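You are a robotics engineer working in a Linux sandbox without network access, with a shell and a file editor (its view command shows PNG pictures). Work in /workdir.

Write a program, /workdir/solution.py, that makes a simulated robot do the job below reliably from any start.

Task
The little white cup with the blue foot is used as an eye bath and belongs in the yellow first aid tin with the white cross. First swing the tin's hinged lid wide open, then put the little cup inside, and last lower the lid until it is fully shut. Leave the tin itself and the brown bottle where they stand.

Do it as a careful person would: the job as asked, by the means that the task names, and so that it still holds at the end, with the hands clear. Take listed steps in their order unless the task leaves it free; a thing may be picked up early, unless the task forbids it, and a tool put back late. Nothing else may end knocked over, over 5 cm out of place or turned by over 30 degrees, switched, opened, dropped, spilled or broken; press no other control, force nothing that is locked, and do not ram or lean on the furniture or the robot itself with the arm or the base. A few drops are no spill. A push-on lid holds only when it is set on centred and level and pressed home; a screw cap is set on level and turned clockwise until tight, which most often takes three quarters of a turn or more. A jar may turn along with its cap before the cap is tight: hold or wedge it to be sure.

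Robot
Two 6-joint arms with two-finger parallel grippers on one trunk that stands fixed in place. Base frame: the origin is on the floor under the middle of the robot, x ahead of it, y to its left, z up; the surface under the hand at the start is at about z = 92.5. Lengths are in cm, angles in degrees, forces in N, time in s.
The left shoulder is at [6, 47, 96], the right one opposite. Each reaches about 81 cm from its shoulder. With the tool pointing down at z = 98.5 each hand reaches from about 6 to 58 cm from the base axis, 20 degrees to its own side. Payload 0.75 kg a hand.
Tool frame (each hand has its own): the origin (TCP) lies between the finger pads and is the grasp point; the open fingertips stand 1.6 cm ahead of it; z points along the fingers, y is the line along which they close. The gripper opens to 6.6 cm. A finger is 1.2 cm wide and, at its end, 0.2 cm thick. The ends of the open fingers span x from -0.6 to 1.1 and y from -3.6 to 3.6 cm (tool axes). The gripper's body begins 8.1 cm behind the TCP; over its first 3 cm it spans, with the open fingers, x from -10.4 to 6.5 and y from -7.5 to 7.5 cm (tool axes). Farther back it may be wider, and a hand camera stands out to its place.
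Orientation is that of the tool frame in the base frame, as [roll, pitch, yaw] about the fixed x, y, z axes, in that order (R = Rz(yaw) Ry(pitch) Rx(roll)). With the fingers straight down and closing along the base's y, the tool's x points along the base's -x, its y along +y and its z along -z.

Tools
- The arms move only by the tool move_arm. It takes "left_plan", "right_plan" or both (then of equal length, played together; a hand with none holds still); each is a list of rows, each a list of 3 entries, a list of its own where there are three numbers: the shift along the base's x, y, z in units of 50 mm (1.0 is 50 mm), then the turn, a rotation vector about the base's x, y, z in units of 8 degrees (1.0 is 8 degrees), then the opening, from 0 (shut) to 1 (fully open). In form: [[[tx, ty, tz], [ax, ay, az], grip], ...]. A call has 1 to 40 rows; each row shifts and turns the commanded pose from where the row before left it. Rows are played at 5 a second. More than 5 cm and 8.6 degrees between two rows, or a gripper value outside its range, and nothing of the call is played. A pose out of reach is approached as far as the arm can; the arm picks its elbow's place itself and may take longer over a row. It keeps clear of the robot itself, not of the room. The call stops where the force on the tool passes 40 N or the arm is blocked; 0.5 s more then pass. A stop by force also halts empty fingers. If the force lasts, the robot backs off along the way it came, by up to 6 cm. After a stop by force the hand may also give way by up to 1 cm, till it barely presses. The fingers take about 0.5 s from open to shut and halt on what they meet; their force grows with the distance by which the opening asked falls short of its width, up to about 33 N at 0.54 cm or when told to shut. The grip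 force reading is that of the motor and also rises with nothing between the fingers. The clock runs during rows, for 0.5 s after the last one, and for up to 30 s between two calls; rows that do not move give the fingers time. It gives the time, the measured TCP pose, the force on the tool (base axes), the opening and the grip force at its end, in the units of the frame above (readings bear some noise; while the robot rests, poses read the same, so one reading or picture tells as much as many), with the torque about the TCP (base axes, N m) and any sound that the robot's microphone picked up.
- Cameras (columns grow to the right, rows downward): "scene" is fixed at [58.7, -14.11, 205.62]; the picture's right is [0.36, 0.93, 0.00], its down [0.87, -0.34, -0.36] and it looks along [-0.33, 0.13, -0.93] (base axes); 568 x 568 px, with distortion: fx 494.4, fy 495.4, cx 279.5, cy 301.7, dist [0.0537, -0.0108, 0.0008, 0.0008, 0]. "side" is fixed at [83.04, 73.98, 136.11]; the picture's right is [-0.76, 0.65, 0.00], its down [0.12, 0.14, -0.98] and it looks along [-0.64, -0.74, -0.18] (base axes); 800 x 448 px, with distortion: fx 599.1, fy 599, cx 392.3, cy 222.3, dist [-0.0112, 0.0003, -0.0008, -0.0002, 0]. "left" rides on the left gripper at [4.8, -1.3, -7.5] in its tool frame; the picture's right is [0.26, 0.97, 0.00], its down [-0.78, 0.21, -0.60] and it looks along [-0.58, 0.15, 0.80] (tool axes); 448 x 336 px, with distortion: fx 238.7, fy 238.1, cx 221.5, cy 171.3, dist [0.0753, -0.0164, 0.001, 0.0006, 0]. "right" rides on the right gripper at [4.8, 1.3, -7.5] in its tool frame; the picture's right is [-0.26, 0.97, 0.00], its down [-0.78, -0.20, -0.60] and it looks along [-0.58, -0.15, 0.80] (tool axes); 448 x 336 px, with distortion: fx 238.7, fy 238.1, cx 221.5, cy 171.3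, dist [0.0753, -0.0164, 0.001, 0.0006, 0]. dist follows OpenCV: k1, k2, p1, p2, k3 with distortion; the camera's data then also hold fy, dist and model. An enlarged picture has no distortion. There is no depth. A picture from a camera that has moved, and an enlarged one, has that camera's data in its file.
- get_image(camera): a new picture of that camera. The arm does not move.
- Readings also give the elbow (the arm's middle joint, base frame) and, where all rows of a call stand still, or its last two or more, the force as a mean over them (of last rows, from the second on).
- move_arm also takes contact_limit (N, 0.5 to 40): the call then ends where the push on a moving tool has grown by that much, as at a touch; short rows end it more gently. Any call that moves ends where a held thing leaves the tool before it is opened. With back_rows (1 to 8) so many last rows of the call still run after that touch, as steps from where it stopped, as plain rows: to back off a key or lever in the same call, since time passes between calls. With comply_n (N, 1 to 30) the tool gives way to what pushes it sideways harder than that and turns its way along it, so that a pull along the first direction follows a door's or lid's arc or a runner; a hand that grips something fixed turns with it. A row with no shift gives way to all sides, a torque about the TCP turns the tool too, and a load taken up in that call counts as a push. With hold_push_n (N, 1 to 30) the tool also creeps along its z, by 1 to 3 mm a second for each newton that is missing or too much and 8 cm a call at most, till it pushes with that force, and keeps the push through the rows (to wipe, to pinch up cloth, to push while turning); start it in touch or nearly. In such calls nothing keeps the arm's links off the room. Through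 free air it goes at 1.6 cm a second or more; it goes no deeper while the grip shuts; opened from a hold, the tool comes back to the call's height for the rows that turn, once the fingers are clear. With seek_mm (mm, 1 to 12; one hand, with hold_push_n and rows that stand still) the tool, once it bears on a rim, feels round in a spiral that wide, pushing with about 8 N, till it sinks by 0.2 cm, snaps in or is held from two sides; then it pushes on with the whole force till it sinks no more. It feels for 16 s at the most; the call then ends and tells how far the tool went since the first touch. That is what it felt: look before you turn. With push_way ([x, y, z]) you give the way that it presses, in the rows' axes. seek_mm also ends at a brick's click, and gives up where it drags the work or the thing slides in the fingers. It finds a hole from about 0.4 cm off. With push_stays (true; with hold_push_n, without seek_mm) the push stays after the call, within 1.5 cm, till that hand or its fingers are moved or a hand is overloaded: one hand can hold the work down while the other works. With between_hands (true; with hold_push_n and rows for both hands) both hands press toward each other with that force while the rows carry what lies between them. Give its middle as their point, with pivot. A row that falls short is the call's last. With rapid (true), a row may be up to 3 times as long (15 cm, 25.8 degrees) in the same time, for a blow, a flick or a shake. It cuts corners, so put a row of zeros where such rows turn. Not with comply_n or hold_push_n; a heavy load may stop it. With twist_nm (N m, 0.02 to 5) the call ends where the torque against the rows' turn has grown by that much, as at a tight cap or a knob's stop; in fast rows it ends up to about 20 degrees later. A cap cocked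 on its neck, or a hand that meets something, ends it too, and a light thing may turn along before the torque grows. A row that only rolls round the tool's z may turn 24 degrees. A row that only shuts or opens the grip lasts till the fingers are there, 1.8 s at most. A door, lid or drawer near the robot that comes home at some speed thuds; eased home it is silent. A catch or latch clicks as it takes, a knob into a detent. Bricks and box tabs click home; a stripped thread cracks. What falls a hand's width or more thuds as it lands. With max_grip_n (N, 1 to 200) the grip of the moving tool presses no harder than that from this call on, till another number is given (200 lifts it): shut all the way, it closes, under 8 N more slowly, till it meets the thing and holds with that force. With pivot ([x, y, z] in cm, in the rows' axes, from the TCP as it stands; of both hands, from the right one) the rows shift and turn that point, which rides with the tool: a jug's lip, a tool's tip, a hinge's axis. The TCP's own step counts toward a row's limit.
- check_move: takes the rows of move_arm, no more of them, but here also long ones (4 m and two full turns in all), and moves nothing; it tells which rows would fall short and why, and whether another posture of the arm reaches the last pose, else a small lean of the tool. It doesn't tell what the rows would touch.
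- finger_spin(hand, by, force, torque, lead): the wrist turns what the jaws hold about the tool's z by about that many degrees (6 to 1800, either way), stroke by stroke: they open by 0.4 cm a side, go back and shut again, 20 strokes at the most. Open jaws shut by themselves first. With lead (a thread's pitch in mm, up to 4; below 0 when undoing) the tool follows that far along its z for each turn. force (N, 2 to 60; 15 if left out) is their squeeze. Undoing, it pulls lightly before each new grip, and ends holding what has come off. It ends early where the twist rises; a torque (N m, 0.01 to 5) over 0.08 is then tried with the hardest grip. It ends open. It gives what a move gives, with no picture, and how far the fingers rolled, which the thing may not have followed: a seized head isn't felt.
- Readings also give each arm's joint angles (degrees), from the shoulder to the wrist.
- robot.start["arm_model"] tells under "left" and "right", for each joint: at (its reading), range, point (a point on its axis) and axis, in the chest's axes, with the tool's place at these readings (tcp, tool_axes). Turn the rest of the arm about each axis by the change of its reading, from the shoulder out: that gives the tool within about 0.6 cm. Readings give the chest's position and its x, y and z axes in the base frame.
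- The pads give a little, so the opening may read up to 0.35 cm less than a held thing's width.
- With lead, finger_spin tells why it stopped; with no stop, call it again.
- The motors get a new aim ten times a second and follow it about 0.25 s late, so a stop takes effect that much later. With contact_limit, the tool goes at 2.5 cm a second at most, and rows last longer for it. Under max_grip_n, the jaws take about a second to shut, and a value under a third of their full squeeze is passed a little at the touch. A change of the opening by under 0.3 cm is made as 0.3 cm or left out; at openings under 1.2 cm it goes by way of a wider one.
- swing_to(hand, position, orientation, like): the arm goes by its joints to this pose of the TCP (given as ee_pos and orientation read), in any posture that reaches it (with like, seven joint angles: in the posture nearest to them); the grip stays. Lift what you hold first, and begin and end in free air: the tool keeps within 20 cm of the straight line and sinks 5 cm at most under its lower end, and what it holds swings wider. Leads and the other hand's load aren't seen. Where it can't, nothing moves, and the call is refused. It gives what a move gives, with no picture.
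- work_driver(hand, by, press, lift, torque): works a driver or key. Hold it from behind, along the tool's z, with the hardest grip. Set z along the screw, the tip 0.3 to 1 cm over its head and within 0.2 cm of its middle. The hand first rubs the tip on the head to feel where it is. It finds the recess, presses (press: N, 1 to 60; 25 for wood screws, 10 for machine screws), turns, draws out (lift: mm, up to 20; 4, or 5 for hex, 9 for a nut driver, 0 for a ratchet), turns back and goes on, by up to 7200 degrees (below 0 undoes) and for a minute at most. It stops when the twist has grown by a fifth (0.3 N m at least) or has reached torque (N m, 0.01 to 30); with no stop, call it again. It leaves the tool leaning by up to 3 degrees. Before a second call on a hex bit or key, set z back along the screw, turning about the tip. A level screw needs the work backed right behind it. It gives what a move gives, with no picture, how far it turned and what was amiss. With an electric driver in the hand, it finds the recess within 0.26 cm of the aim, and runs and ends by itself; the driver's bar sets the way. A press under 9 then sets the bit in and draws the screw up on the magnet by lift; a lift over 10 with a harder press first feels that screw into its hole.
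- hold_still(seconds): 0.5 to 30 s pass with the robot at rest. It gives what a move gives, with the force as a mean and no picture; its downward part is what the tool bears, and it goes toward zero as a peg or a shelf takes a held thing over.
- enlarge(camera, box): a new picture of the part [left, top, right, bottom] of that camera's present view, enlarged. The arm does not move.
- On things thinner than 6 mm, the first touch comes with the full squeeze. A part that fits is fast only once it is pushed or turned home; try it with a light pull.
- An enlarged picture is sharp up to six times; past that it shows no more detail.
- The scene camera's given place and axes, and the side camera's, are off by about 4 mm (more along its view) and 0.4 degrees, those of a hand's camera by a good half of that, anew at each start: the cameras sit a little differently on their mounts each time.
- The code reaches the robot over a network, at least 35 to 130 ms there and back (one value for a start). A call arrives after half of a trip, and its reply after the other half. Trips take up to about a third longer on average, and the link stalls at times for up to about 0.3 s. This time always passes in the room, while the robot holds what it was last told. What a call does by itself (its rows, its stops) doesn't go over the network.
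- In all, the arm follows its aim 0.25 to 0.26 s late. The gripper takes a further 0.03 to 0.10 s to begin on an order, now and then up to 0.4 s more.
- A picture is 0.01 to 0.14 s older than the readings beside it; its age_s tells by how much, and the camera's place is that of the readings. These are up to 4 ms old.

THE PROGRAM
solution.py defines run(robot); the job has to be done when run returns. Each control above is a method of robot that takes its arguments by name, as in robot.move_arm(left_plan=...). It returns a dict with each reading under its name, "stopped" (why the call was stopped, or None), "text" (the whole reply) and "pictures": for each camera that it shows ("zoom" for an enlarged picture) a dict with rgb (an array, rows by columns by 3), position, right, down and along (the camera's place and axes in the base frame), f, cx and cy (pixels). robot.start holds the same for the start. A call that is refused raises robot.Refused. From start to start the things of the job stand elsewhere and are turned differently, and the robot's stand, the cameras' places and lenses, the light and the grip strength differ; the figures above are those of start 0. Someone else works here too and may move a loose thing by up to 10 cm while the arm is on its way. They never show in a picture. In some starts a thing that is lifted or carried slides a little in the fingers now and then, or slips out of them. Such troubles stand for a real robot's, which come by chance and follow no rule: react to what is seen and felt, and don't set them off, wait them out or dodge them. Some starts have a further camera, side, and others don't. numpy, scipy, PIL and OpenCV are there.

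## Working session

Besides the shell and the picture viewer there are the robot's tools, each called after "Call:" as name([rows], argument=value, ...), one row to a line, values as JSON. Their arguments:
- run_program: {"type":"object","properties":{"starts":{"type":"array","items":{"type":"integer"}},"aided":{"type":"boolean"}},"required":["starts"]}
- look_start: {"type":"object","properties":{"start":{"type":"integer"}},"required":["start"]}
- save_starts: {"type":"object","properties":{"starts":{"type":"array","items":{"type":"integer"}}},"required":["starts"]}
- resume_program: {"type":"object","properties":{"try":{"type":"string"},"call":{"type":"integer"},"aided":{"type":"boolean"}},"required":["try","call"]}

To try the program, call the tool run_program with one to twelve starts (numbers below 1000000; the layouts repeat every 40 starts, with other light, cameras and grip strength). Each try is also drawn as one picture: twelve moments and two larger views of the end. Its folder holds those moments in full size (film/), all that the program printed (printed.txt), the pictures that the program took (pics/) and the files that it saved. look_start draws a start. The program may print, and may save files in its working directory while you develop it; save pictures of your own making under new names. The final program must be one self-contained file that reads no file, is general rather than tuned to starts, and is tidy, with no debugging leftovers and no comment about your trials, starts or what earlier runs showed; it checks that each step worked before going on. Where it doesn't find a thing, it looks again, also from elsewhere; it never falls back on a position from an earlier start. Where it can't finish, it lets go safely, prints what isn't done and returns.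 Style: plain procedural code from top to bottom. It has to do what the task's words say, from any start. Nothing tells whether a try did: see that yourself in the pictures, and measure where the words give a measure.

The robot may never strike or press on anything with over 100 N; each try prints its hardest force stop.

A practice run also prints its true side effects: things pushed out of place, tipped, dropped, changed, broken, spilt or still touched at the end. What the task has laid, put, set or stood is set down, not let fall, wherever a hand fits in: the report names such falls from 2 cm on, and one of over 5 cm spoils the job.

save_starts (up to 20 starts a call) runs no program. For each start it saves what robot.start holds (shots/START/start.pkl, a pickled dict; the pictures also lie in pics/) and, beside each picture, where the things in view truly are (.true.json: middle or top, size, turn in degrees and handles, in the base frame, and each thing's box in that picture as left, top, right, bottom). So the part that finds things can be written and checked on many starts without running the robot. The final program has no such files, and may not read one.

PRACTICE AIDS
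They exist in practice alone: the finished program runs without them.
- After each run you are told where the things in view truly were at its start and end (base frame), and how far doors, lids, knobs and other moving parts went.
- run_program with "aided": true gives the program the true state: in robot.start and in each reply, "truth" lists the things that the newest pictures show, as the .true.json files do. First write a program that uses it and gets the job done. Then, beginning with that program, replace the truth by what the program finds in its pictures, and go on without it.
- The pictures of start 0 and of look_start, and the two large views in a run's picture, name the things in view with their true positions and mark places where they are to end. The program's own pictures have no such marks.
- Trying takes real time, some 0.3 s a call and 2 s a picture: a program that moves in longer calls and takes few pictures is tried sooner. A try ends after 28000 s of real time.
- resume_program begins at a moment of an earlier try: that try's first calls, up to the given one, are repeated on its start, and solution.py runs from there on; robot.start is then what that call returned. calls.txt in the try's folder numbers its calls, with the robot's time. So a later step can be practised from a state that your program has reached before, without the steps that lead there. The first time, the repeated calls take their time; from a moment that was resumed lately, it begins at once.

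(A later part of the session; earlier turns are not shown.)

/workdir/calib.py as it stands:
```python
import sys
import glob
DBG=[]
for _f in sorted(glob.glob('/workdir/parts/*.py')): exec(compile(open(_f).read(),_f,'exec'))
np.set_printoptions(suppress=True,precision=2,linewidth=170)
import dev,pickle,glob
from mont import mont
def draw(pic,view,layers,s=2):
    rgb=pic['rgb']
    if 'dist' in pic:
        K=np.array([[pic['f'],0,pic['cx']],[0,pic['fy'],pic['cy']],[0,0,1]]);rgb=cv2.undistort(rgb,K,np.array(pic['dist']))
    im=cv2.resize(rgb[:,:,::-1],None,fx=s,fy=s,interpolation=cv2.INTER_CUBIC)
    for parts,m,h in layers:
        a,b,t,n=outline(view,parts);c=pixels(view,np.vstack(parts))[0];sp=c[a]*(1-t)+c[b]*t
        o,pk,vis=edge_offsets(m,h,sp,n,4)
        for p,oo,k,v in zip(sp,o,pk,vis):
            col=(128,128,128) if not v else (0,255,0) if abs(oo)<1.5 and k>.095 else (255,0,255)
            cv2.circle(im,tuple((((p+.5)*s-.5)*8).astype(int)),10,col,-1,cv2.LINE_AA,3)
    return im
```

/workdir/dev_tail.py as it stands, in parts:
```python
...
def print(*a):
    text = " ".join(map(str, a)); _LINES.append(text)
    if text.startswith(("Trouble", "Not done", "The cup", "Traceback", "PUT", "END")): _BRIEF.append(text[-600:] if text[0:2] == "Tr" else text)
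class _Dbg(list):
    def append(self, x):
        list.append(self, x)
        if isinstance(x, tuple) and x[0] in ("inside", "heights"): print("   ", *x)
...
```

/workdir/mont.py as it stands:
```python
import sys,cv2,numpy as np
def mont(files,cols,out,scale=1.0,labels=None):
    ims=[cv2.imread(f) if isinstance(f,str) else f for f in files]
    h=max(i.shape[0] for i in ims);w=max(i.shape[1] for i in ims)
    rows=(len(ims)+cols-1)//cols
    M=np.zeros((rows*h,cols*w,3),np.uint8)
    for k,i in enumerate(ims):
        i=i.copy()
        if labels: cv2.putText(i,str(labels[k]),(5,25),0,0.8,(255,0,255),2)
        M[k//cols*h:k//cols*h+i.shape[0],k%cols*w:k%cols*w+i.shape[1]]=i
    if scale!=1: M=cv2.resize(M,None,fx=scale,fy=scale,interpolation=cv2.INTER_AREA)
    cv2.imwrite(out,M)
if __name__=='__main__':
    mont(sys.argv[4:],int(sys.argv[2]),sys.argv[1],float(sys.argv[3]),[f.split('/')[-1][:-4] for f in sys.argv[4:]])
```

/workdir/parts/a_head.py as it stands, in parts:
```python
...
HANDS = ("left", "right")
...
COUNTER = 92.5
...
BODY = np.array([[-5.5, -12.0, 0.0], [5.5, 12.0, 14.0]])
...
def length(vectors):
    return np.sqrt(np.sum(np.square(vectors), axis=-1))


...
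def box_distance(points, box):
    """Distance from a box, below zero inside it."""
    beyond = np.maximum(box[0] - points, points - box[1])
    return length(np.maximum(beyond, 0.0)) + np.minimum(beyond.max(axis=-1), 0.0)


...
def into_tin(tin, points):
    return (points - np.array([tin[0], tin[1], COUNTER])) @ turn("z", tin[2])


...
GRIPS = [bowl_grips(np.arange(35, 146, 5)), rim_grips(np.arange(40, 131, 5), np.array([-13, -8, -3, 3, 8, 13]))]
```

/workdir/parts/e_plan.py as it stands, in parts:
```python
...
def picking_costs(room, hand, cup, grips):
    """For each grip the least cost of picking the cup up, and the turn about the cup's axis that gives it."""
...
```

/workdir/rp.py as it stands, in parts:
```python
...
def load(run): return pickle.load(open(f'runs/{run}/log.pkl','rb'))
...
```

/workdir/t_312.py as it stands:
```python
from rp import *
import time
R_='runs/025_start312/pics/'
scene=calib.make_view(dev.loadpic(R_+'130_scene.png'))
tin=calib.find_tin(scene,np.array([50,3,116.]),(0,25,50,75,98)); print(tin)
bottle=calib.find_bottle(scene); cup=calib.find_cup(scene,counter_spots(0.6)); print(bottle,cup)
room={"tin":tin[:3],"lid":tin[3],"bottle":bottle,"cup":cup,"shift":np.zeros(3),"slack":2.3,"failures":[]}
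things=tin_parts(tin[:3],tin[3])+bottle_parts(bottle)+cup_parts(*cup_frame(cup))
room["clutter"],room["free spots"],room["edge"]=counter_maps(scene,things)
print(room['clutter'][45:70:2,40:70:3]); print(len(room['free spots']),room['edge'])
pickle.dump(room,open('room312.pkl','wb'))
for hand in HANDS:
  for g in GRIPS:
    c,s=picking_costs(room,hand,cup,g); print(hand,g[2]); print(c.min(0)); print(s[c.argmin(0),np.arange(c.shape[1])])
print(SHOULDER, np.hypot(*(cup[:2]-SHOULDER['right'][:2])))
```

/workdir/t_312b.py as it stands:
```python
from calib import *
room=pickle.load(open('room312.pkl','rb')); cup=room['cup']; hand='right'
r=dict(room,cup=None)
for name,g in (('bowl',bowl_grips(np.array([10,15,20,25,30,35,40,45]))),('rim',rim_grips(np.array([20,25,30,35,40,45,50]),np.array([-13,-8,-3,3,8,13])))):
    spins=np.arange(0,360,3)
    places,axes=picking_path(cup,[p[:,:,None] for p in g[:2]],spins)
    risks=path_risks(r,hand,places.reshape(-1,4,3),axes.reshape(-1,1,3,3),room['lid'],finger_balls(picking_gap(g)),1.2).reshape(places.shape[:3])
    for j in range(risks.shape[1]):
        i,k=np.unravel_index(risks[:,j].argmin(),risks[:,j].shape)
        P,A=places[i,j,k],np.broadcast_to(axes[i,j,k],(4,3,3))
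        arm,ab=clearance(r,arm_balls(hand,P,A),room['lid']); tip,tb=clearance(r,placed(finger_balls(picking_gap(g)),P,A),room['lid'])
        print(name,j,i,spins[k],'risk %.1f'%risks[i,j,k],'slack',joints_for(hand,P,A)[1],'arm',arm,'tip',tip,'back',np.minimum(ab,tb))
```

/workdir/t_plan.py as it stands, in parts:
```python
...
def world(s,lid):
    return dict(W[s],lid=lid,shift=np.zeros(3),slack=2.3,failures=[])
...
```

```bash
cd /workdir; cat t_carry.py; cat mkworlds.py
```

```text
from t_plan import *
import calib
def describe(room,h,g,seats):
    l,_,seat,path=plan_lowering(room,h,as_table(g),np.zeros((1,1)),seats);n=calib.DBG[-1][2]
    P,A=hand_path(*path,g); z=g[1][:,2]; pit=np.degrees(np.arctan2(-z[2],z[0])); sl=np.degrees(np.arcsin(-g[1][2,1]))
    return f"{h[0]} {'bowl' if g[2]>1 else 'rim '} p{pit:4.0f} s{sl:3.0f} seat {int(n[2])} nod {n[4]:3.0f} {n[5]:3.0f} gap {n[6]:.1f} hpr {hpr(A[-1],room['tin'][2])} l={l:.1f} "+margins(dict(room,cup=None),h,P,A,room['lid'],finger_balls(g[2]+LEAVING_PLAY))
if __name__=='__main__':
  for s in map(int,sys.argv[1:]):
    t0=time.time();calib.DBG.clear();room=world(s,97.)
    o=f"{s:2d} {W[s]['tin'].round(0)} "
    try:
        h,g,spin,seats=plan_carrying(room);c=calib.DBG[-1]; t=time.time()-t0
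        if len(seats)==1:
            r=calib.DBG[-2]; o+=f"RELAY {h[0]}{g[2]} {r[3]:.1f} (direct {min(r[4],99):.0f}) "+describe(room,*r[2],tin_seats(room))
        else: o+=describe(room,h,g,seats)
        o+=f" c={c:.1f} {t:.0f}s"
    except Unfinished as e: o+=f"FAIL {calib.DBG[-1]}"
    print(o,flush=True)
from calib import *
import calib
calib.SHOW = lambda *a: None
W = {}
for s in range(40):
    st = pickle.load(open(f'shots/{s}/start.pkl', 'rb')); T = dev.truth(s)
    view = make_view(st['pictures']['scene']); hide_robot(view, st)
    tin = np.r_[T['tin'][:2], T['yaw']]; cup = np.r_[T['cup'][:2], 0, 0]
    bottle = None if T['bottle'] is None else np.array(T['bottle'][:2])
    things = tin_parts(tin, 0) + ([] if bottle is None else bottle_parts(bottle)) + cup_parts(*cup_frame(cup))
    cl, fs = counter_maps(view, things)
    W[s] = {"tin": tin, "cup": cup, "bottle": bottle, "clutter": cl, "free spots": fs, "depth": 0.0, "cam": view['place'], "side": 'side' in st['pictures']}
    print(s, tin.round(0), cup[:2], bottle, len(fs), view['place'].round(0), W[s]['side'])
pickle.dump(W, open('worlds.pkl', 'wb'))
```

```bash
cd /workdir; export OMP_NUM_THREADS=1; cat t_plan.py | head -30
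cat > t_moved.py <<'E'
# how often can the cup be picked after being moved by 5..10 cm?
from t_plan import *
import calib
rng=np.random.default_rng(1); out=[]
for s in range(40):
    room=world(s,97.); c0=room['cup'].copy(); n=0; res=[]
    while n<8:
        a=rng.uniform(0,2*np.pi); d=rng.uniform(5,10); c=c0+[d*np.cos(a),d*np.sin(a),0,0]
        p=np.r_[c[:2],COUNTER+1]
        if box_distance(into_tin(room['tin'],p),BODY)<4 or (room['bottle'] is not None and length(c[:2]-room['bottle'])<7) or c[0]<min(c0[0]-1,room['free spots'][:,0].min()-2): continue
        n+=1
        costs=[picking_costs(room,h,c,g)[0].min() for h in HANDS for g in GRIPS]
        res.append(min(costs)); out.append((s,c,costs))
    print(s,c0[:2],np.round(res,1),flush=True)
pickle.dump(out,open('moved.pkl','wb'))
m=np.array([min(o[2]) for o in out]); print([(t,(m>t).mean()) for t in (2,5,10,20)])
E
time python3 t_moved.py
```

```text
from calib import *
import calib,time
W=pickle.load(open('worlds.pkl','rb'))
CAMS={'left':(np.array([4.8,-1.3,-7.5]),np.array([-.58,.15,.8])),'right':(np.array([4.8,1.3,-7.5]),np.array([-.58,-.15,.8]))}
CAMS={h:(m,(a-0.15*d)/np.linalg.norm(a-0.15*d)) for (h,(m,a)),d in zip(CAMS.items(),(np.array([-.78,.21,-.6]),np.array([-.78,-.2,-.6])))}
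def hpr(A,yaw=0):
    z=A[:,2];h=np.degrees(np.arctan2(z[1],z[0]));p=np.degrees(np.arcsin(-z[2]))
    M=aim(h,p,0).T@A;r=np.degrees(np.arctan2(M[1,0],M[0,0]))
    return f"{(h-yaw+180)%360-180:4.0f} {p:2.0f} {r:4.0f}"
def world(s,lid):
    return dict(W[s],lid=lid,shift=np.zeros(3),slack=2.3,failures=[])
def margins(room,hand,P,A,lid,tips):
    A=np.broadcast_to(A,P.shape+(3,))
    return f"slack {joints_for(hand,P,A)[1].min():.1f} arm {clearance(room,arm_balls(hand,P,A),lid)[0].min():.1f} tip {clearance(room,placed(tips,P,A),lid)[0].min():.1f} back {clearance(room,arm_balls(hand,P,A),lid)[1].min():.1f}"
np.set_printoptions(precision=1)
if __name__=='__main__':
  for s in map(int,sys.argv[2:]) if sys.argv[2:] else range(40):
    o=f"{s:2d} tin {W[s]['tin'].round(0)} "
    for w in sys.argv[1]:
        t0=time.time();calib.DBG.clear()
        try:
            if w=='o':
                room=world(s,0.);h,P,A,L=plan_opening(room,CAMS);b=min(calib.DBG[:-1],key=lambda d:d[2]);o+=f"| open {h[0]} {b[1]} {b[3]} "+margins(room,h,P,A,L,finger_balls(FULL_GAP,b[1]))
            if w=='c':
                room=world(s,WIDE_OPEN);h,g,spin,seats=plan_carrying(room);c=calib.DBG[-1]
                l,_,seat,path=plan_lowering(room,h,[x[None] for x in g],np.zeros(1),seats);n=calib.DBG[-1][2];calib.DBG.append(c)
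                P,A=hand_path(*path,g)
                o+=f"| cup {room['cup'][:2].round(0)} {h[0]} {hpr(A[-1])} {'RELAY '+str(seats[0][0][:2]) if len(seats)==1 else int(n[1])} {n[3:]} l={l:.1f} "+margins(dict(room,cup=None),h,P,A,96,finger_balls(LOOSE_GAP))
            if w=='s':
                room=dict(world(s,WIDE_OPEN),cup=None);h,P,A,L=plan_shutting(room,CAMS);b=min(calib.DBG[:-1],key=lambda d:d[1]);o+=f"| shut {h[0]} {b[2]} "+margins(room,h,P,A,L,finger_balls(0,1,-1))
0 [51.6 -8.5] [0.1 0.7 0.4 0.4 0.1 0.2 0.9 0.4]
1 [48.7 -6.2] [0.4 0.4 0.1 0.1 0.4 0.1 0.6 0.1]
2 [ 34.3 -14.9] [0.1 0.1 0.1 0.1 0.1 0.1 0.1 0.1]
3 [ 42.2 -11. ] [0.1 0.1 0.2 0.1 0.2 0.1 0.1 0.1]
4 [ 36.6 -25.6] [0.2 0.1 0.1 0.2 0.1 0.1 0.1 0.1]
5 [ 30.1 -30.8] [0.1 0.1 0.1 0.1 0.1 0.1 0.1 0.1]
6 [ 39.9 -10.6] [0.1 0.1 0.1 0.1 0.2 0.1 0.2 0.2]
7 [ 37.6 -27.4] [0.1 0.1 0.1 0.1 0.3 0.1 0.1 0.1]
8 [ 36.7 -18.9] [0.1 0.1 0.1 0.1 0.1 0.1 0.1 0.4]
9 [ 40.1 -15.8] [0.3 0.4 0.1 0.2 0.2 0.4 0.1 0.1]
10 [ 47.  -13.1] [0.1 0.1 0.6 0.7 0.1 0.4 0.2 2.1]
11 [ 45.7 -13.6] [0.1 0.2 0.1 0.1 0.1 0.2 0.1 0.1]
12 [ 57.6 -30. ] [0.8 0.2 0.1 0.2 0.4 0.1 0.1 0.3]
13 [ 33.4 -15.1] [0.3 0.2 0.4 0.4 0.4 0.4 0.3 0.1]
14 [ 62.9 -10.8] [   0.7    2.  1001.     1.8    0.3    0.3   40.1    0.3]
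15 [39.6 -7.5] [0.2 0.1 0.1 0.1 0.1 0.1 0.2 0.1]
16 [ 32.1 -13.7] [0.1 0.1 0.1 0.1 0.1 0.1 0.1 0.2]
17 [ 48. -32.] [0.1 0.1 0.1 0.1 0.2 0.1 0.1 0.1]
18 [ 61.2 -17.4] [0.2 0.4 0.4 0.2 0.4 0.1 0.3 1.9]
19 [51.7 -8.9] [1.1 0.1 0.2 0.2 0.4 2.1 0.1 0.6]
20 [ 34.3 -24.3] [0.1 0.1 0.1 0.1 0.1 0.1 0.1 0.1]
21 [ 37.2 -27.1] [0.2 0.1 0.2 0.1 0.4 0.1 0.2 0.1]
22 [ 38.  -35.2] [0.1 0.4 0.1 0.1 0.1 0.1 0.1 0.1]
23 [ 46.3 -10.4] [0.1 0.2 0.2 0.4 0.1 0.1 0.1 0.1]
24 [46.9  1.9] [0.2 0.2 0.2 0.4 0.1 0.1 0.4 0.5]
25 [ 35.8 -17.7] [0.1 0.2 0.1 0.2 0.1 0.2 0.7 0.1]
26 [ 35.3 -26.9] [0.1 0.1 0.1 0.1 0.1 0.1 0.1 0.1]
27 [ 47.6 -19.5] [1.  0.1 0.1 0.2 0.1 0.1 1.2 0.1]
28 [ 48.  -14.8] [0.2 0.2 0.1 0.1 0.1 0.1 0.1 0.1]
29 [ 46.4 -14.3] [0.1 0.2 0.1 0.3 0.1 0.1 0.1 0.1]
30 [ 39.9 -29.6] [0.2 0.1 0.1 0.1 0.1 0.1 0.1 0.1]
31 [ 49.2 -23.2] [0.1 0.1 0.1 0.1 0.1 0.1 0.1 0.1]
32 [ 61.5 -19.8] [  0.2   0.4   0.3   6.1 129.1   3.3  34.8   0.2]
33 [ 51.3 -30.8] [0.3 0.1 0.2 0.1 0.1 0.1 0.1 0.1]
34 [ 44.8 -15.8] [0.1 0.1 0.1 0.1 0.2 0.1 0.1 0.1]
35 [ 31.9 -23.5] [0.1 0.1 0.1 0.1 0.1 0.1 0.1 0.1]
36 [ 43. -33.] [0.3 0.1 0.1 0.2 0.1 0.4 0.2 0.1]
37 [ 39.  -11.9] [0.1 0.1 0.1 0.1 0.1 0.1 0.1 0.1]
38 [ 47.2 -28. ] [0.1 0.1 0.1 0.3 0.1 0.2 0.1 0.1]
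39 [ 38.  -31.5] [0.1 0.1 0.1 0.1 0.1 0.1 0.1 0.1]
[(2, np.float64(0.028125)), (5, np.float64(0.015625)), (10, np.float64(0.0125)), (20, np.float64(0.0125))]
real	5m27.311s
user	5m9.046s
sys	0m19.820s
```

```bash
cd /workdir
cmp solution.py old/clean2.py && echo same
```

```text
same
```

Call:
run_program(starts=[323,324,325,326,327,328,329,330,331,332,333,334])

```text
start 323: the program ran to its end; ended at 301 s after 200 calls; force stops 0; side effects: none; picture: runs/026_start323/film.png
truly, at the start (base frame, cm): first aid tin lid middle [37.7, 17.4, 107.8], turned to -0.0 degrees (shut 0.0, open 100.0); egg cup middle [42.2, -11.0, 95.1], turned -175.0 degrees; first aid tin middle [37.8, 17.5, 99.5], turned -61.0 degrees; glass carafe middle [70.0, -55.0, 106.0], turned -90.0 degrees; toaster lever middle [71.0, -33.9, 104.7], slid to -0.0 (shut 0.0, open 7.2)
truly, at the end (base frame, cm): first aid tin lid middle [37.7, 17.5, 107.8], turned to -0.0 degrees (shut 0.0, open 100.0); egg cup middle [34.3, 23.8, 102.5], turned -47.0 degrees; first aid tin middle [37.9, 17.6, 99.5], turned -61.0 degrees; bandage roll middle [34.4, 23.7, 96.4]; bandage roll middle [37.9, 17.6, 96.4]; bandage roll middle [41.3, 11.5, 96.4]; glass carafe middle [70.0, -55.0, 106.0], turned -90.0 degrees; toaster lever middle [71.0, -33.9, 104.7], slid to -0.0 (shut 0.0, open 7.2)
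truly, parts that move: first aid tin lid turns from 0 (shut) to 100 (open) degrees: -0 at the start, -0 to 100 on the way, -0 at the end; toaster lever slides from 0 (shut) to 72 (open) mm: -0 at the start, -0 to -0 on the way, -0 at the end; dishwasher program dial turns from 0 (shut) to 240 (open) degrees: 0 at the start, 0 to 0 on the way, 0 at the end; kitchen light switch turns from 0 (shut) to 90 (open) degrees: 0 at the start, 0 to 0 on the way, 0 at the end
The cup is in the tin and the lid is shut.

start 324: the program ran to its end; ended at 380 s after 214 calls; force stops 0; side effects: none; picture: runs/026_start324/film.png
truly, at the start (base frame, cm): first aid tin lid middle [41.7, 5.5, 107.8], turned to -0.0 degrees (shut 0.0, open 100.0); egg cup middle [36.6, -25.6, 95.1], turned 74.0 degrees; first aid tin middle [41.6, 5.6, 99.5], turned 31.0 degrees; medicine bottle middle [47.7, -30.0, 101.0], turned -90.0 degrees
truly, at the end (base frame, cm): first aid tin lid middle [41.4, 5.8, 107.8], turned to -0.0 degrees (shut 0.0, open 100.0); egg cup middle [47.3, 11.6, 95.5], turned 128.0 degrees; first aid tin middle [41.3, 5.9, 99.5], turned 29.0 degrees; medicine bottle middle [47.7, -30.0, 101.0], turned -90.0 degrees
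truly, parts that move: first aid tin lid turns from 0 (shut) to 100 (open) degrees: -0 at the start, -0 to 99 on the way, -0 at the end
Trouble: the cup slipped out of the fingers
The cup is in the tin and the lid is shut.

start 325: the program ran to its end; ended at 627 s after 330 calls; force stops 0; side effects: none; picture: runs/026_start325/film.png
truly, at the start (base frame, cm): first aid tin lid middle [43.2, 5.9, 107.8], turned to -0.0 degrees (shut 0.0, open 100.0); egg cup middle [30.1, -30.8, 95.1], turned -111.0 degrees; first aid tin middle [43.1, 5.9, 99.5], turned 83.0 degrees; medicine bottle middle [52.0, -29.6, 101.0], turned -90.0 degrees
truly, at the end (base frame, cm): first aid tin lid middle [43.0, 5.9, 107.8], turned to -0.0 degrees (shut 0.0, open 100.0); egg cup middle [41.8, -0.8, 102.5], turned -53.0 degrees; first aid tin middle [42.9, 6.0, 99.5], turned 81.0 degrees; medicine bottle middle [52.0, -29.6, 101.0], turned -90.0 degrees; bandage roll middle [43.9, 12.9, 96.4]
truly, parts that move: first aid tin lid turns from 0 (shut) to 100 (open) degrees: -0 at the start, -0 to 99.3 on the way, -0 at the end
Trouble: the cup isn't where it was seen
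Trouble: the cup slipped out of the fingers
Trouble: the right arm was stopped (stopped in row 1 (right hand): the held thing left the tool; the commanded pose is now the measured one)
Trouble: the cup slipped out of the fingers
The cup is in the tin and the lid is shut.

start 326: the program ran to its end; ended at 323 s after 208 calls; force stops 0; side effects: none; picture: runs/026_start326/film.png
truly, at the start (base frame, cm): first aid tin lid middle [56.5, 22.0, 107.8], turned to -0.0 degrees (shut 0.0, open 100.0); egg cup middle [39.9, -10.6, 95.1], turned -14.0 degrees; first aid tin middle [56.4, 21.9, 99.5], turned 123.0 degrees
truly, at the end (base frame, cm): first aid tin lid middle [56.2, 21.9, 107.8], turned to -0.0 degrees (shut 0.0, open 100.0); egg cup middle [56.4, 21.6, 102.5], turned -30.0 degrees; first aid tin middle [56.1, 21.8, 99.5], turned 125.0 degrees; bandage roll middle [52.1, 27.5, 96.4]; bandage roll middle [56.1, 21.8, 96.4]
truly, parts that move: first aid tin lid turns from 0 (shut) to 100 (open) degrees: -0 at the start, -0 to 97.8 on the way, -0 at the end
The cup is in the tin and the lid is shut.

start 327: the program ran to its end; ended at 350 s after 227 calls; force stops 0; side effects: none; picture: runs/026_start327/film.png
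truly, at the start (base frame, cm): first aid tin lid middle [40.7, 1.0, 107.8], turned to -0.0 degrees (shut 0.0, open 100.0); egg cup middle [37.6, -27.4, 95.1], turned -175.0 degrees; first aid tin middle [40.7, 1.1, 99.5], turned 6.0 degrees; medicine bottle middle [45.2, -25.0, 101.0], turned -90.0 degrees; toaster lever middle [71.0, -43.9, 104.7], slid to -0.0 (shut 0.0, open 7.2); toaster middle [71.0, -40.8, 101.5], turned 0.0 degrees
truly, at the end (base frame, cm): first aid tin lid middle [40.6, 1.3, 107.8], turned to -0.0 degrees (shut 0.0, open 100.0); egg cup middle [40.9, 2.2, 102.5], turned -119.0 degrees; first aid tin middle [40.6, 1.5, 99.5], turned 4.0 degrees; medicine bottle middle [45.2, -25.0, 101.0], turned -90.0 degrees; toaster lever middle [71.0, -43.9, 104.7], slid to -0.0 (shut 0.0, open 7.2); toaster middle [71.0, -40.8, 101.5], turned 0.0 degrees
truly, parts that move: first aid tin lid turns from 0 (shut) to 100 (open) degrees: -0 at the start, -0 to 97.1 on the way, -0 at the end; toaster lever slides from 0 (shut) to 72 (open) mm: -0 at the start, -0 to -0 on the way, -0 at the end; dishwasher program dial turns from 0 (shut) to 240 (open) degrees: 0 at the start, 0 to 0 on the way, 0 at the end
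The cup is in the tin and the lid is shut.

start 328: the program ran to its end; ended at 446 s after 269 calls; force stops 0; side effects: none; picture: runs/026_start328/film.png
truly, at the start (base frame, cm): first aid tin lid middle [52.9, 3.1, 107.8], turned to -0.0 degrees (shut 0.0, open 100.0); egg cup middle [36.7, -18.9, 95.1], turned -64.0 degrees; first aid tin middle [52.8, 3.1, 99.5], turned 85.0 degrees; medicine bottle middle [57.0, -23.3, 101.0], turned -90.0 degrees
truly, at the end (base frame, cm): first aid tin lid middle [51.8, 3.4, 107.8], turned to -0.0 degrees (shut 0.0, open 100.0); egg cup middle [48.8, 4.8, 95.5], turned -23.0 degrees; first aid tin middle [51.7, 3.4, 99.5], turned 90.0 degrees; medicine bottle middle [57.0, -23.3, 101.0], turned -90.0 degrees
truly, parts that move: first aid tin lid turns from 0 (shut) to 100 (open) degrees: -0 at the start, -0 to 98.4 on the way, -0 at the end; toaster lever slides from 0 (shut) to 72 (open) mm: -0 at the start, -0 to -0 on the way, -0 at the end; dishwasher program dial turns from 0 (shut) to 240 (open) degrees: 0 at the start, 0 to 0 on the way, 0 at the end; kitchen light switch turns from 0 (shut) to 90 (open) degrees: 0 at the start, 0 to 0 on the way, 0 at the end; toaster cancel button slides from 0 (shut) to 2 (open) mm: -0 at the start, -0 to -0 on the way, -0 at the end
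Trouble: the cup slipped out of the fingers
The cup is in the tin and the lid is shut.

start 329: the program ran to its end; ended at 359 s after 232 calls; force stops 0; side effects: none; picture: runs/026_start329/film.png
truly, at the start (base frame, cm): first aid tin lid middle [52.2, 7.3, 107.8], turned to -0.0 degrees (shut 0.0, open 100.0); egg cup middle [40.1, -15.8, 95.1], turned -14.0 degrees; first aid tin middle [52.2, 7.4, 99.5], turned 19.0 degrees; medicine bottle middle [51.9, -15.0, 101.0], turned -90.0 degrees; dishwasher start button middle [40.0, -27.7, 78.6], slid to -0.0 (shut 0.0, open 0.2)
truly, at the end (base frame, cm): first aid tin lid middle [51.8, 7.8, 107.8], turned to -0.0 degrees (shut 0.0, open 100.0); egg cup middle [52.0, 8.0, 102.5], turned 74.0 degrees; first aid tin middle [51.7, 8.0, 99.5], turned 16.0 degrees; medicine bottle middle [51.9, -15.0, 101.0], turned -90.0 degrees; dishwasher start button middle [40.0, -27.7, 78.6], slid to -0.0 (shut 0.0, open 0.2)
truly, parts that move: first aid tin lid turns from 0 (shut) to 100 (open) degrees: -0 at the start, -0 to 99 on the way, -0 at the end; dishwasher start button slides from 0 (shut) to 2 (open) mm: -0 at the start, -0 to -0 on the way, -0 at the end
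The cup is in the tin and the lid is shut.

start 330: the program ran to its end; ended at 319 s after 222 calls; force stops 0; side effects: none; picture: runs/026_start330/film.png
truly, at the start (base frame, cm): first aid tin lid middle [40.1, 6.3, 107.8], turned to -0.0 degrees (shut 0.0, open 100.0); egg cup middle [47.0, -13.1, 95.1], turned 49.0 degrees; first aid tin middle [40.0, 6.4, 99.5], turned 40.0 degrees; medicine bottle middle [57.0, -15.3, 101.0], turned -90.0 degrees
truly, at the end (base frame, cm): first aid tin lid middle [39.7, 6.6, 107.8], turned to -0.0 degrees (shut 0.0, open 100.0); egg cup middle [38.9, 7.2, 102.5], turned 81.0 degrees; first aid tin middle [39.6, 6.7, 99.5], turned 38.0 degrees; bandage roll middle [45.1, 11.0, 96.4]; medicine bottle middle [57.0, -15.3, 101.0], turned -90.0 degrees
truly, parts that move: first aid tin lid turns from 0 (shut) to 100 (open) degrees: -0 at the start, -0 to 97.1 on the way, -0 at the end; toaster lever slides from 0 (shut) to 72 (open) mm: -0 at the start, -0 to -0 on the way, -0 at the end
The cup is in the tin and the lid is shut.

start 331: the program ran to its end; ended at 398 s after 269 calls; force stops 1, the hardest at 40 N; side effects: none; picture: runs/026_start331/film.png
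truly, at the start (base frame, cm): first aid tin lid middle [42.6, 12.7, 107.8], turned to -0.0 degrees (shut 0.0, open 100.0); egg cup middle [45.7, -13.6, 95.1], turned -177.0 degrees; first aid tin middle [42.7, 12.6, 99.5], turned -158.0 degrees; dishwasher start button middle [35.0, -27.7, 78.6], slid to -0.0 (shut 0.0, open 0.2)
truly, at the end (base frame, cm): first aid tin lid middle [42.8, 12.5, 107.8], turned to -0.0 degrees (shut 0.0, open 100.0); egg cup middle [37.0, 9.8, 102.5], turned -87.0 degrees; first aid tin middle [42.8, 12.4, 99.5], turned -158.0 degrees; bandage roll middle [42.8, 12.4, 96.4]; dishwasher start button middle [35.0, -27.7, 78.6], slid to -0.0 (shut 0.0, open 0.2); bandage roll middle [49.4, 14.9, 96.4]; bandage roll middle [36.4, 9.8, 96.4]
truly, parts that move: first aid tin lid turns from 0 (shut) to 100 (open) degrees: -0 at the start, -0 to 98.9 on the way, -0 at the end; dishwasher start button slides from 0 (shut) to 2 (open) mm: -0 at the start, -0 to -0 on the way, -0 at the end; dishwasher power button slides from 0 (shut) to 2 (open) mm: -0 at the start, -0 to -0 on the way, -0 at the end; dishwasher program dial turns from 0 (shut) to 240 (open) degrees: 0 at the start, 0 to 0 on the way, 0 at the end
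Trouble: the cup slipped out of the fingers
The cup is in the tin and the lid is shut.

start 332: the program ran to its end; ended at 354 s after 224 calls; force stops 0; side effects: none; picture: runs/026_start332/film.png
truly, at the start (base frame, cm): first aid tin lid middle [51.2, 0.2, 107.8], turned to -0.0 degrees (shut 0.0, open 100.0); egg cup middle [57.6, -30.0, 95.1], turned 51.0 degrees; first aid tin middle [51.2, 0.3, 99.5], turned -10.0 degrees; dishwasher start button middle [45.0, -42.7, 78.6], slid to -0.0 (shut 0.0, open 0.2); medicine bottle middle [67.0, -36.1, 101.0], turned -90.0 degrees
truly, at the end (base frame, cm): first aid tin lid middle [51.2, 0.5, 107.8], turned to -0.0 degrees (shut 0.0, open 100.0); egg cup middle [51.8, 0.9, 102.5], turned 61.0 degrees; first aid tin middle [51.2, 0.6, 99.5], turned -11.0 degrees; dishwasher start button middle [45.0, -42.7, 78.6], slid to -0.0 (shut 0.0, open 0.2); medicine bottle middle [67.0, -36.1, 101.0], turned -90.0 degrees
truly, parts that move: first aid tin lid turns from 0 (shut) to 100 (open) degrees: -0 at the start, -0 to 100 on the way, -0 at the end; dishwasher start button slides from 0 (shut) to 2 (open) mm: -0 at the start, -0 to -0 on the way, -0 at the end; dishwasher program dial turns from 0 (shut) to 240 (open) degrees: 0 at the start, 0 to 0 on the way, 0 at the end; toaster lever slides from 0 (shut) to 72 (open) mm: -0 at the start, -0 to -0 on the way, -0 at the end
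Trouble: the cup isn't where it was seen
The cup is in the tin and the lid is shut.

start 333: the program ran to its end; ended at 347 s after 246 calls; force stops 0; side effects: none; picture: runs/026_start333/film.png
truly, at the start (base frame, cm): first aid tin lid middle [39.7, 4.2, 107.8], turned to -0.0 degrees (shut 0.0, open 100.0); egg cup middle [33.4, -15.1, 95.1], turned 146.0 degrees; first aid tin middle [39.6, 4.1, 99.5], turned 125.0 degrees; medicine bottle middle [44.3, -20.0, 101.0], turned -90.0 degrees; toaster lever middle [71.0, -38.9, 104.7], slid to -0.0 (shut 0.0, open 7.2); glass carafe middle [70.0, -60.0, 106.0], turned -90.0 degrees
truly, at the end (base frame, cm): first aid tin lid middle [39.7, 4.2, 107.8], turned to -0.0 degrees (shut 0.0, open 100.0); egg cup middle [39.8, 3.9, 102.5], turned 69.0 degrees; first aid tin middle [39.6, 4.1, 99.5], turned 125.0 degrees; medicine bottle middle [44.3, -20.0, 101.0], turned -90.0 degrees; bandage roll middle [35.6, 9.8, 96.4]; toaster lever middle [71.0, -38.9, 104.7], slid to -0.0 (shut 0.0, open 7.2); glass carafe middle [70.0, -60.0, 106.0], turned -90.0 degrees; toaster middle [71.0, -35.8, 101.5], turned 0.0 degrees
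truly, parts that move: first aid tin lid turns from 0 (shut) to 100 (open) degrees: -0 at the start, -0 to 97.6 on the way, -0 at the end; toaster lever slides from 0 (shut) to 72 (open) mm: -0 at the start, -0 to -0 on the way, -0 at the end
The cup is in the tin and the lid is shut.

start 334: the program ran to its end; ended at 548 s after 342 calls; force stops 0; side effects: none; picture: runs/026_start334/film.png
truly, at the start (base frame, cm): first aid tin lid middle [58.9, 13.0, 107.8], turned to -0.0 degrees (shut 0.0, open 100.0); egg cup middle [62.9, -10.8, 95.1], turned -89.0 degrees; first aid tin middle [58.8, 12.9, 99.5], turned 117.0 degrees; dishwasher start button middle [30.0, -27.7, 78.6], slid to -0.0 (shut 0.0, open 0.2); glass carafe middle [70.0, -55.0, 106.0], turned -90.0 degrees; toaster cancel button middle [68.0, -42.5, 96.1], slid to -0.0 (shut 0.0, open 0.2); toaster lever middle [71.0, -33.9, 104.7], slid to -0.0 (shut 0.0, open 7.2)
truly, at the end (base frame, cm): first aid tin lid middle [58.5, 12.9, 107.8], turned to -0.0 degrees (shut 0.0, open 100.0); egg cup middle [55.2, 18.6, 102.5], turned -17.0 degrees; first aid tin middle [58.4, 12.8, 99.5], turned 119.0 degrees; dishwasher start button middle [30.0, -27.7, 78.6], slid to -0.0 (shut 0.0, open 0.2); bandage roll middle [55.1, 18.9, 96.4]; glass carafe middle [70.0, -55.0, 106.0], turned -90.0 degrees; toaster cancel button middle [68.0, -42.5, 96.1], slid to -0.0 (shut 0.0, open 0.2); toaster lever middle [71.0, -33.9, 104.7], slid to -0.0 (shut 0.0, open 7.2)
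truly, parts that move: first aid tin lid turns from 0 (shut) to 100 (open) degrees: -0 at the start, -0 to 98 on the way, -0 at the end; dishwasher start button slides from 0 (shut) to 2 (open) mm: -0 at the start, -0 to -0 on the way, -0 at the end; toaster cancel button slides from 0 (shut) to 2 (open) mm: -0 at the start, -0 to -0 on the way, -0 at the end; toaster lever slides from 0 (shut) to 72 (open) mm: -0 at the start, -0 to -0 on the way, -0 at the end; dishwasher program dial turns from 0 (shut) to 240 (open) degrees: 0 at the start, 0 to 0 on the way, 0 at the end; dishwasher power button slides from 0 (shut) to 2 (open) mm: -0 at the start, -0 to -0 on the way, -0 at the end; toaster browning dial turns from 0 (shut) to 250 (open) degrees: 100 at the start, 100 to 100 on the way, 100 at the end; kitchen light switch turns from 0 (shut) to 90 (open) degrees: 0 at the start, 0 to 0 on the way, 0 at the end
The cup is in the tin and the lid is shut.
```

```bash
cd /workdir
head -5 runs/026_start324/calls.txt | cut -c1-400; wc -l runs/026_start3{24,25,28,31}/calls.txt; ls runs/026_start324/pics | grep png | tr '\n' ' '
```

```text
1 0.2 s get_image
2 2.3 s enlarge
3 3.0 s enlarge
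4 20.8 s move_arm
5 22.6 s move_arm
  214 runs/026_start324/calls.txt
  330 runs/026_start325/calls.txt
  269 runs/026_start328/calls.txt
  269 runs/026_start331/calls.txt
 1082 total
000_left.png 000_right.png 000_scene.png 000_side.png 001_scene.png 002_zoom.png 003_zoom.png 008_right.png 012_right.png 015_right.png 022_right.png 047_right.png 079_scene.png 090_scene.png 091_zoom.png 095_right.png 104_right.png 111_right.png 116_right.png 124_right.png 128_right.png 132_right.png 142_scene.png 143_zoom.png 147_right.png 150_right.png 156_left.png 162_right.png 167_right.png 175_left.png 180_left.png 186_left.png 236_scene.png 240_right.png 
```

View /workdir/runs/026_start324/film.png

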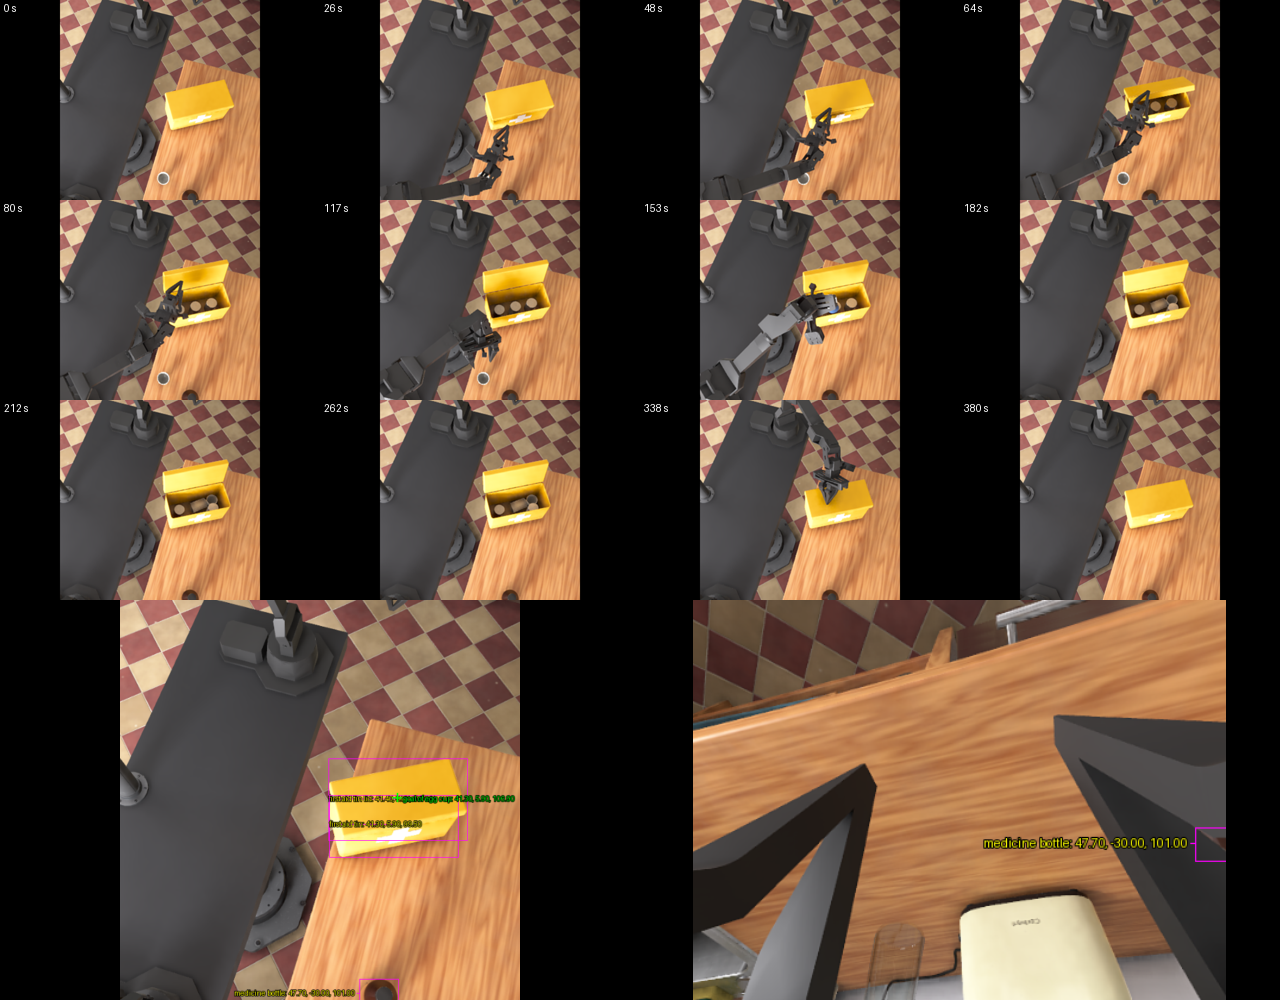

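```bash
cd /workdir; cat mont.py; python3 - <<'E'
import cv2,json
from mont import mont
R='runs/026_start324/pics/'
ims=[cv2.imread(R+n+'.png') for n in ('104_right','111_right','116_right','124_right','128_right','132_right','143_zoom','150_right')]
ims=[cv2.resize(i,(448,336)) for i in ims]
mont(ims,4,'m.png')
for n in ('111','116','124','128','132'): print(n,{k:v for k,v in json.load(open(R+n+'_right.json')).items() if k in('position','along','time')})
E
sed -n 100,135p runs/026_start324/calls.txt | tr '\n' ';'; ls runs/026_start328/pics | grep png | tr '\n' ' '; echo; ls runs/026_start331/pics | grep png | tr '\n' ' '; echo;  ls runs/026_start325/pics | grep png | tr '\n' ' '
```

```text
import sys,cv2,numpy as np
def mont(files,cols,out,scale=1.0,labels=None):
    ims=[cv2.imread(f) if isinstance(f,str) else f for f in files]
    h=max(i.shape[0] for i in ims);w=max(i.shape[1] for i in ims)
    rows=(len(ims)+cols-1)//cols
    M=np.zeros((rows*h,cols*w,3),np.uint8)
    for k,i in enumerate(ims):
        i=i.copy()
        if labels: cv2.putText(i,str(labels[k]),(5,25),0,0.8,(255,0,255),2)
        M[k//cols*h:k//cols*h+i.shape[0],k%cols*w:k%cols*w+i.shape[1]]=i
    if scale!=1: M=cv2.resize(M,None,fx=scale,fy=scale,interpolation=cv2.INTER_AREA)
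    cv2.imwrite(out,M)
if __name__=='__main__':
    mont(sys.argv[4:],int(sys.argv[2]),sys.argv[1],float(sys.argv[3]),[f.split('/')[-1][:-4] for f in sys.argv[4:]])
111 {'position': [38.59, -23.1, 107.35], 'along': [-0.0627, -0.0233, -0.9978]}
116 {'position': [38.78, -22.94, 112.35], 'along': [-0.065, -0.0238, -0.9975]}
124 {'position': [36.12, 0.73, 126.42], 'along': [0.0928, 0.0995, -0.9907]}
128 {'position': [37.15, 2.36, 125.27], 'along': [0.084, 0.096, -0.9919]}
132 {'position': [38.41, 3.83, 124.06], 'along': [0.0891, 0.0937, -0.9917]}
100 134.6 s move_arm;101 134.7 s get_image;102 137.2 s move_arm;103 152.9 s move_arm;104 154.9 s move_arm;105 155.8 s move_arm;106 156.6 s move_arm;107 156.7 s get_image;108 158.5 s move_arm;109 159.3 s move_arm;110 160.4 s move_arm;111 160.5 s get_image;112 161.7 s move_arm;113 162.5 s move_arm;114 162.7 s get_image;115 169.6 s move_arm;116 171.7 s move_arm;117 172.6 s move_arm;118 181.7 s move_arm;119 182.5 s move_arm;120 183.3 s move_arm;121 185.9 s move_arm;122 186.1 s get_image;123 188.8 s enlarge;124 196.0 s move_arm;125 196.8 s move_arm;126 197.0 s get_image;127 202.9 s move_arm;128 203.8 s move_arm;129 203.9 s get_image;130 212.3 s move_arm;131 213.2 s move_arm;132 219.3 s move_arm;133 220.2 s move_arm;134 220.3 s get_image;135 227.3 s move_arm;000_left.png 000_right.png 000_scene.png 000_side.png 001_scene.png 002_zoom.png 007_right.png 014_right.png 015_zoom.png 024_left.png 034_left.png 041_left.png 046_left.png 068_left.png 096_scene.png 111_scene.png 112_zoom.png 116_right.png 130_right.png 143_right.png 149_right.png 156_right.png 161_right.png 165_right.png 177_right.png 184_right.png 196_scene.png 197_zoom.png 201_left.png 207_right.png 213_left.png 220_right.png 225_right.png 233_left.png 237_left.png 244_left.png 296_scene.png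 299_left.png 
000_left.png 000_right.png 000_scene.png 000_side.png 001_scene.png 002_zoom.png 006_left.png 007_zoom.png 011_left.png 016_left.png 020_left.png 025_left.png 049_left.png 074_scene.png 084_scene.png 085_zoom.png 089_right.png 101_right.png 112_right.png 119_right.png 127_scene.png 128_zoom.png 132_right.png 147_right.png 154_right.png 165_right.png 170_right.png 175_right.png 179_right.png 196_right.png 201_right.png 230_scene.png 231_zoom.png 235_right.png 240_right.png 293_scene.png 296_left.png 
000_left.png 000_right.png 000_scene.png 000_side.png 001_scene.png 002_zoom.png 007_left.png 008_zoom.png 018_right.png 024_right.png 030_right.png 035_right.png 059_right.png 091_scene.png 104_scene.png 105_zoom.png 109_right.png 116_right.png 124_scene.png 125_zoom.png 129_right.png 137_right.png 145_right.png 156_scene.png 157_zoom.png 161_right.png 173_right.png 180_right.png 185_right.png 192_scene.png 195_right.png 201_left.png 206_left.png 214_right.png 219_right.png 225_right.png 231_right.png 237_right.png 244_right.png 251_right.png 255_right.png 263_right.png 267_right.png 301_scene.png 302_zoom.png 305_left.png 310_left.png 359_scene.png 362_left.png 
```

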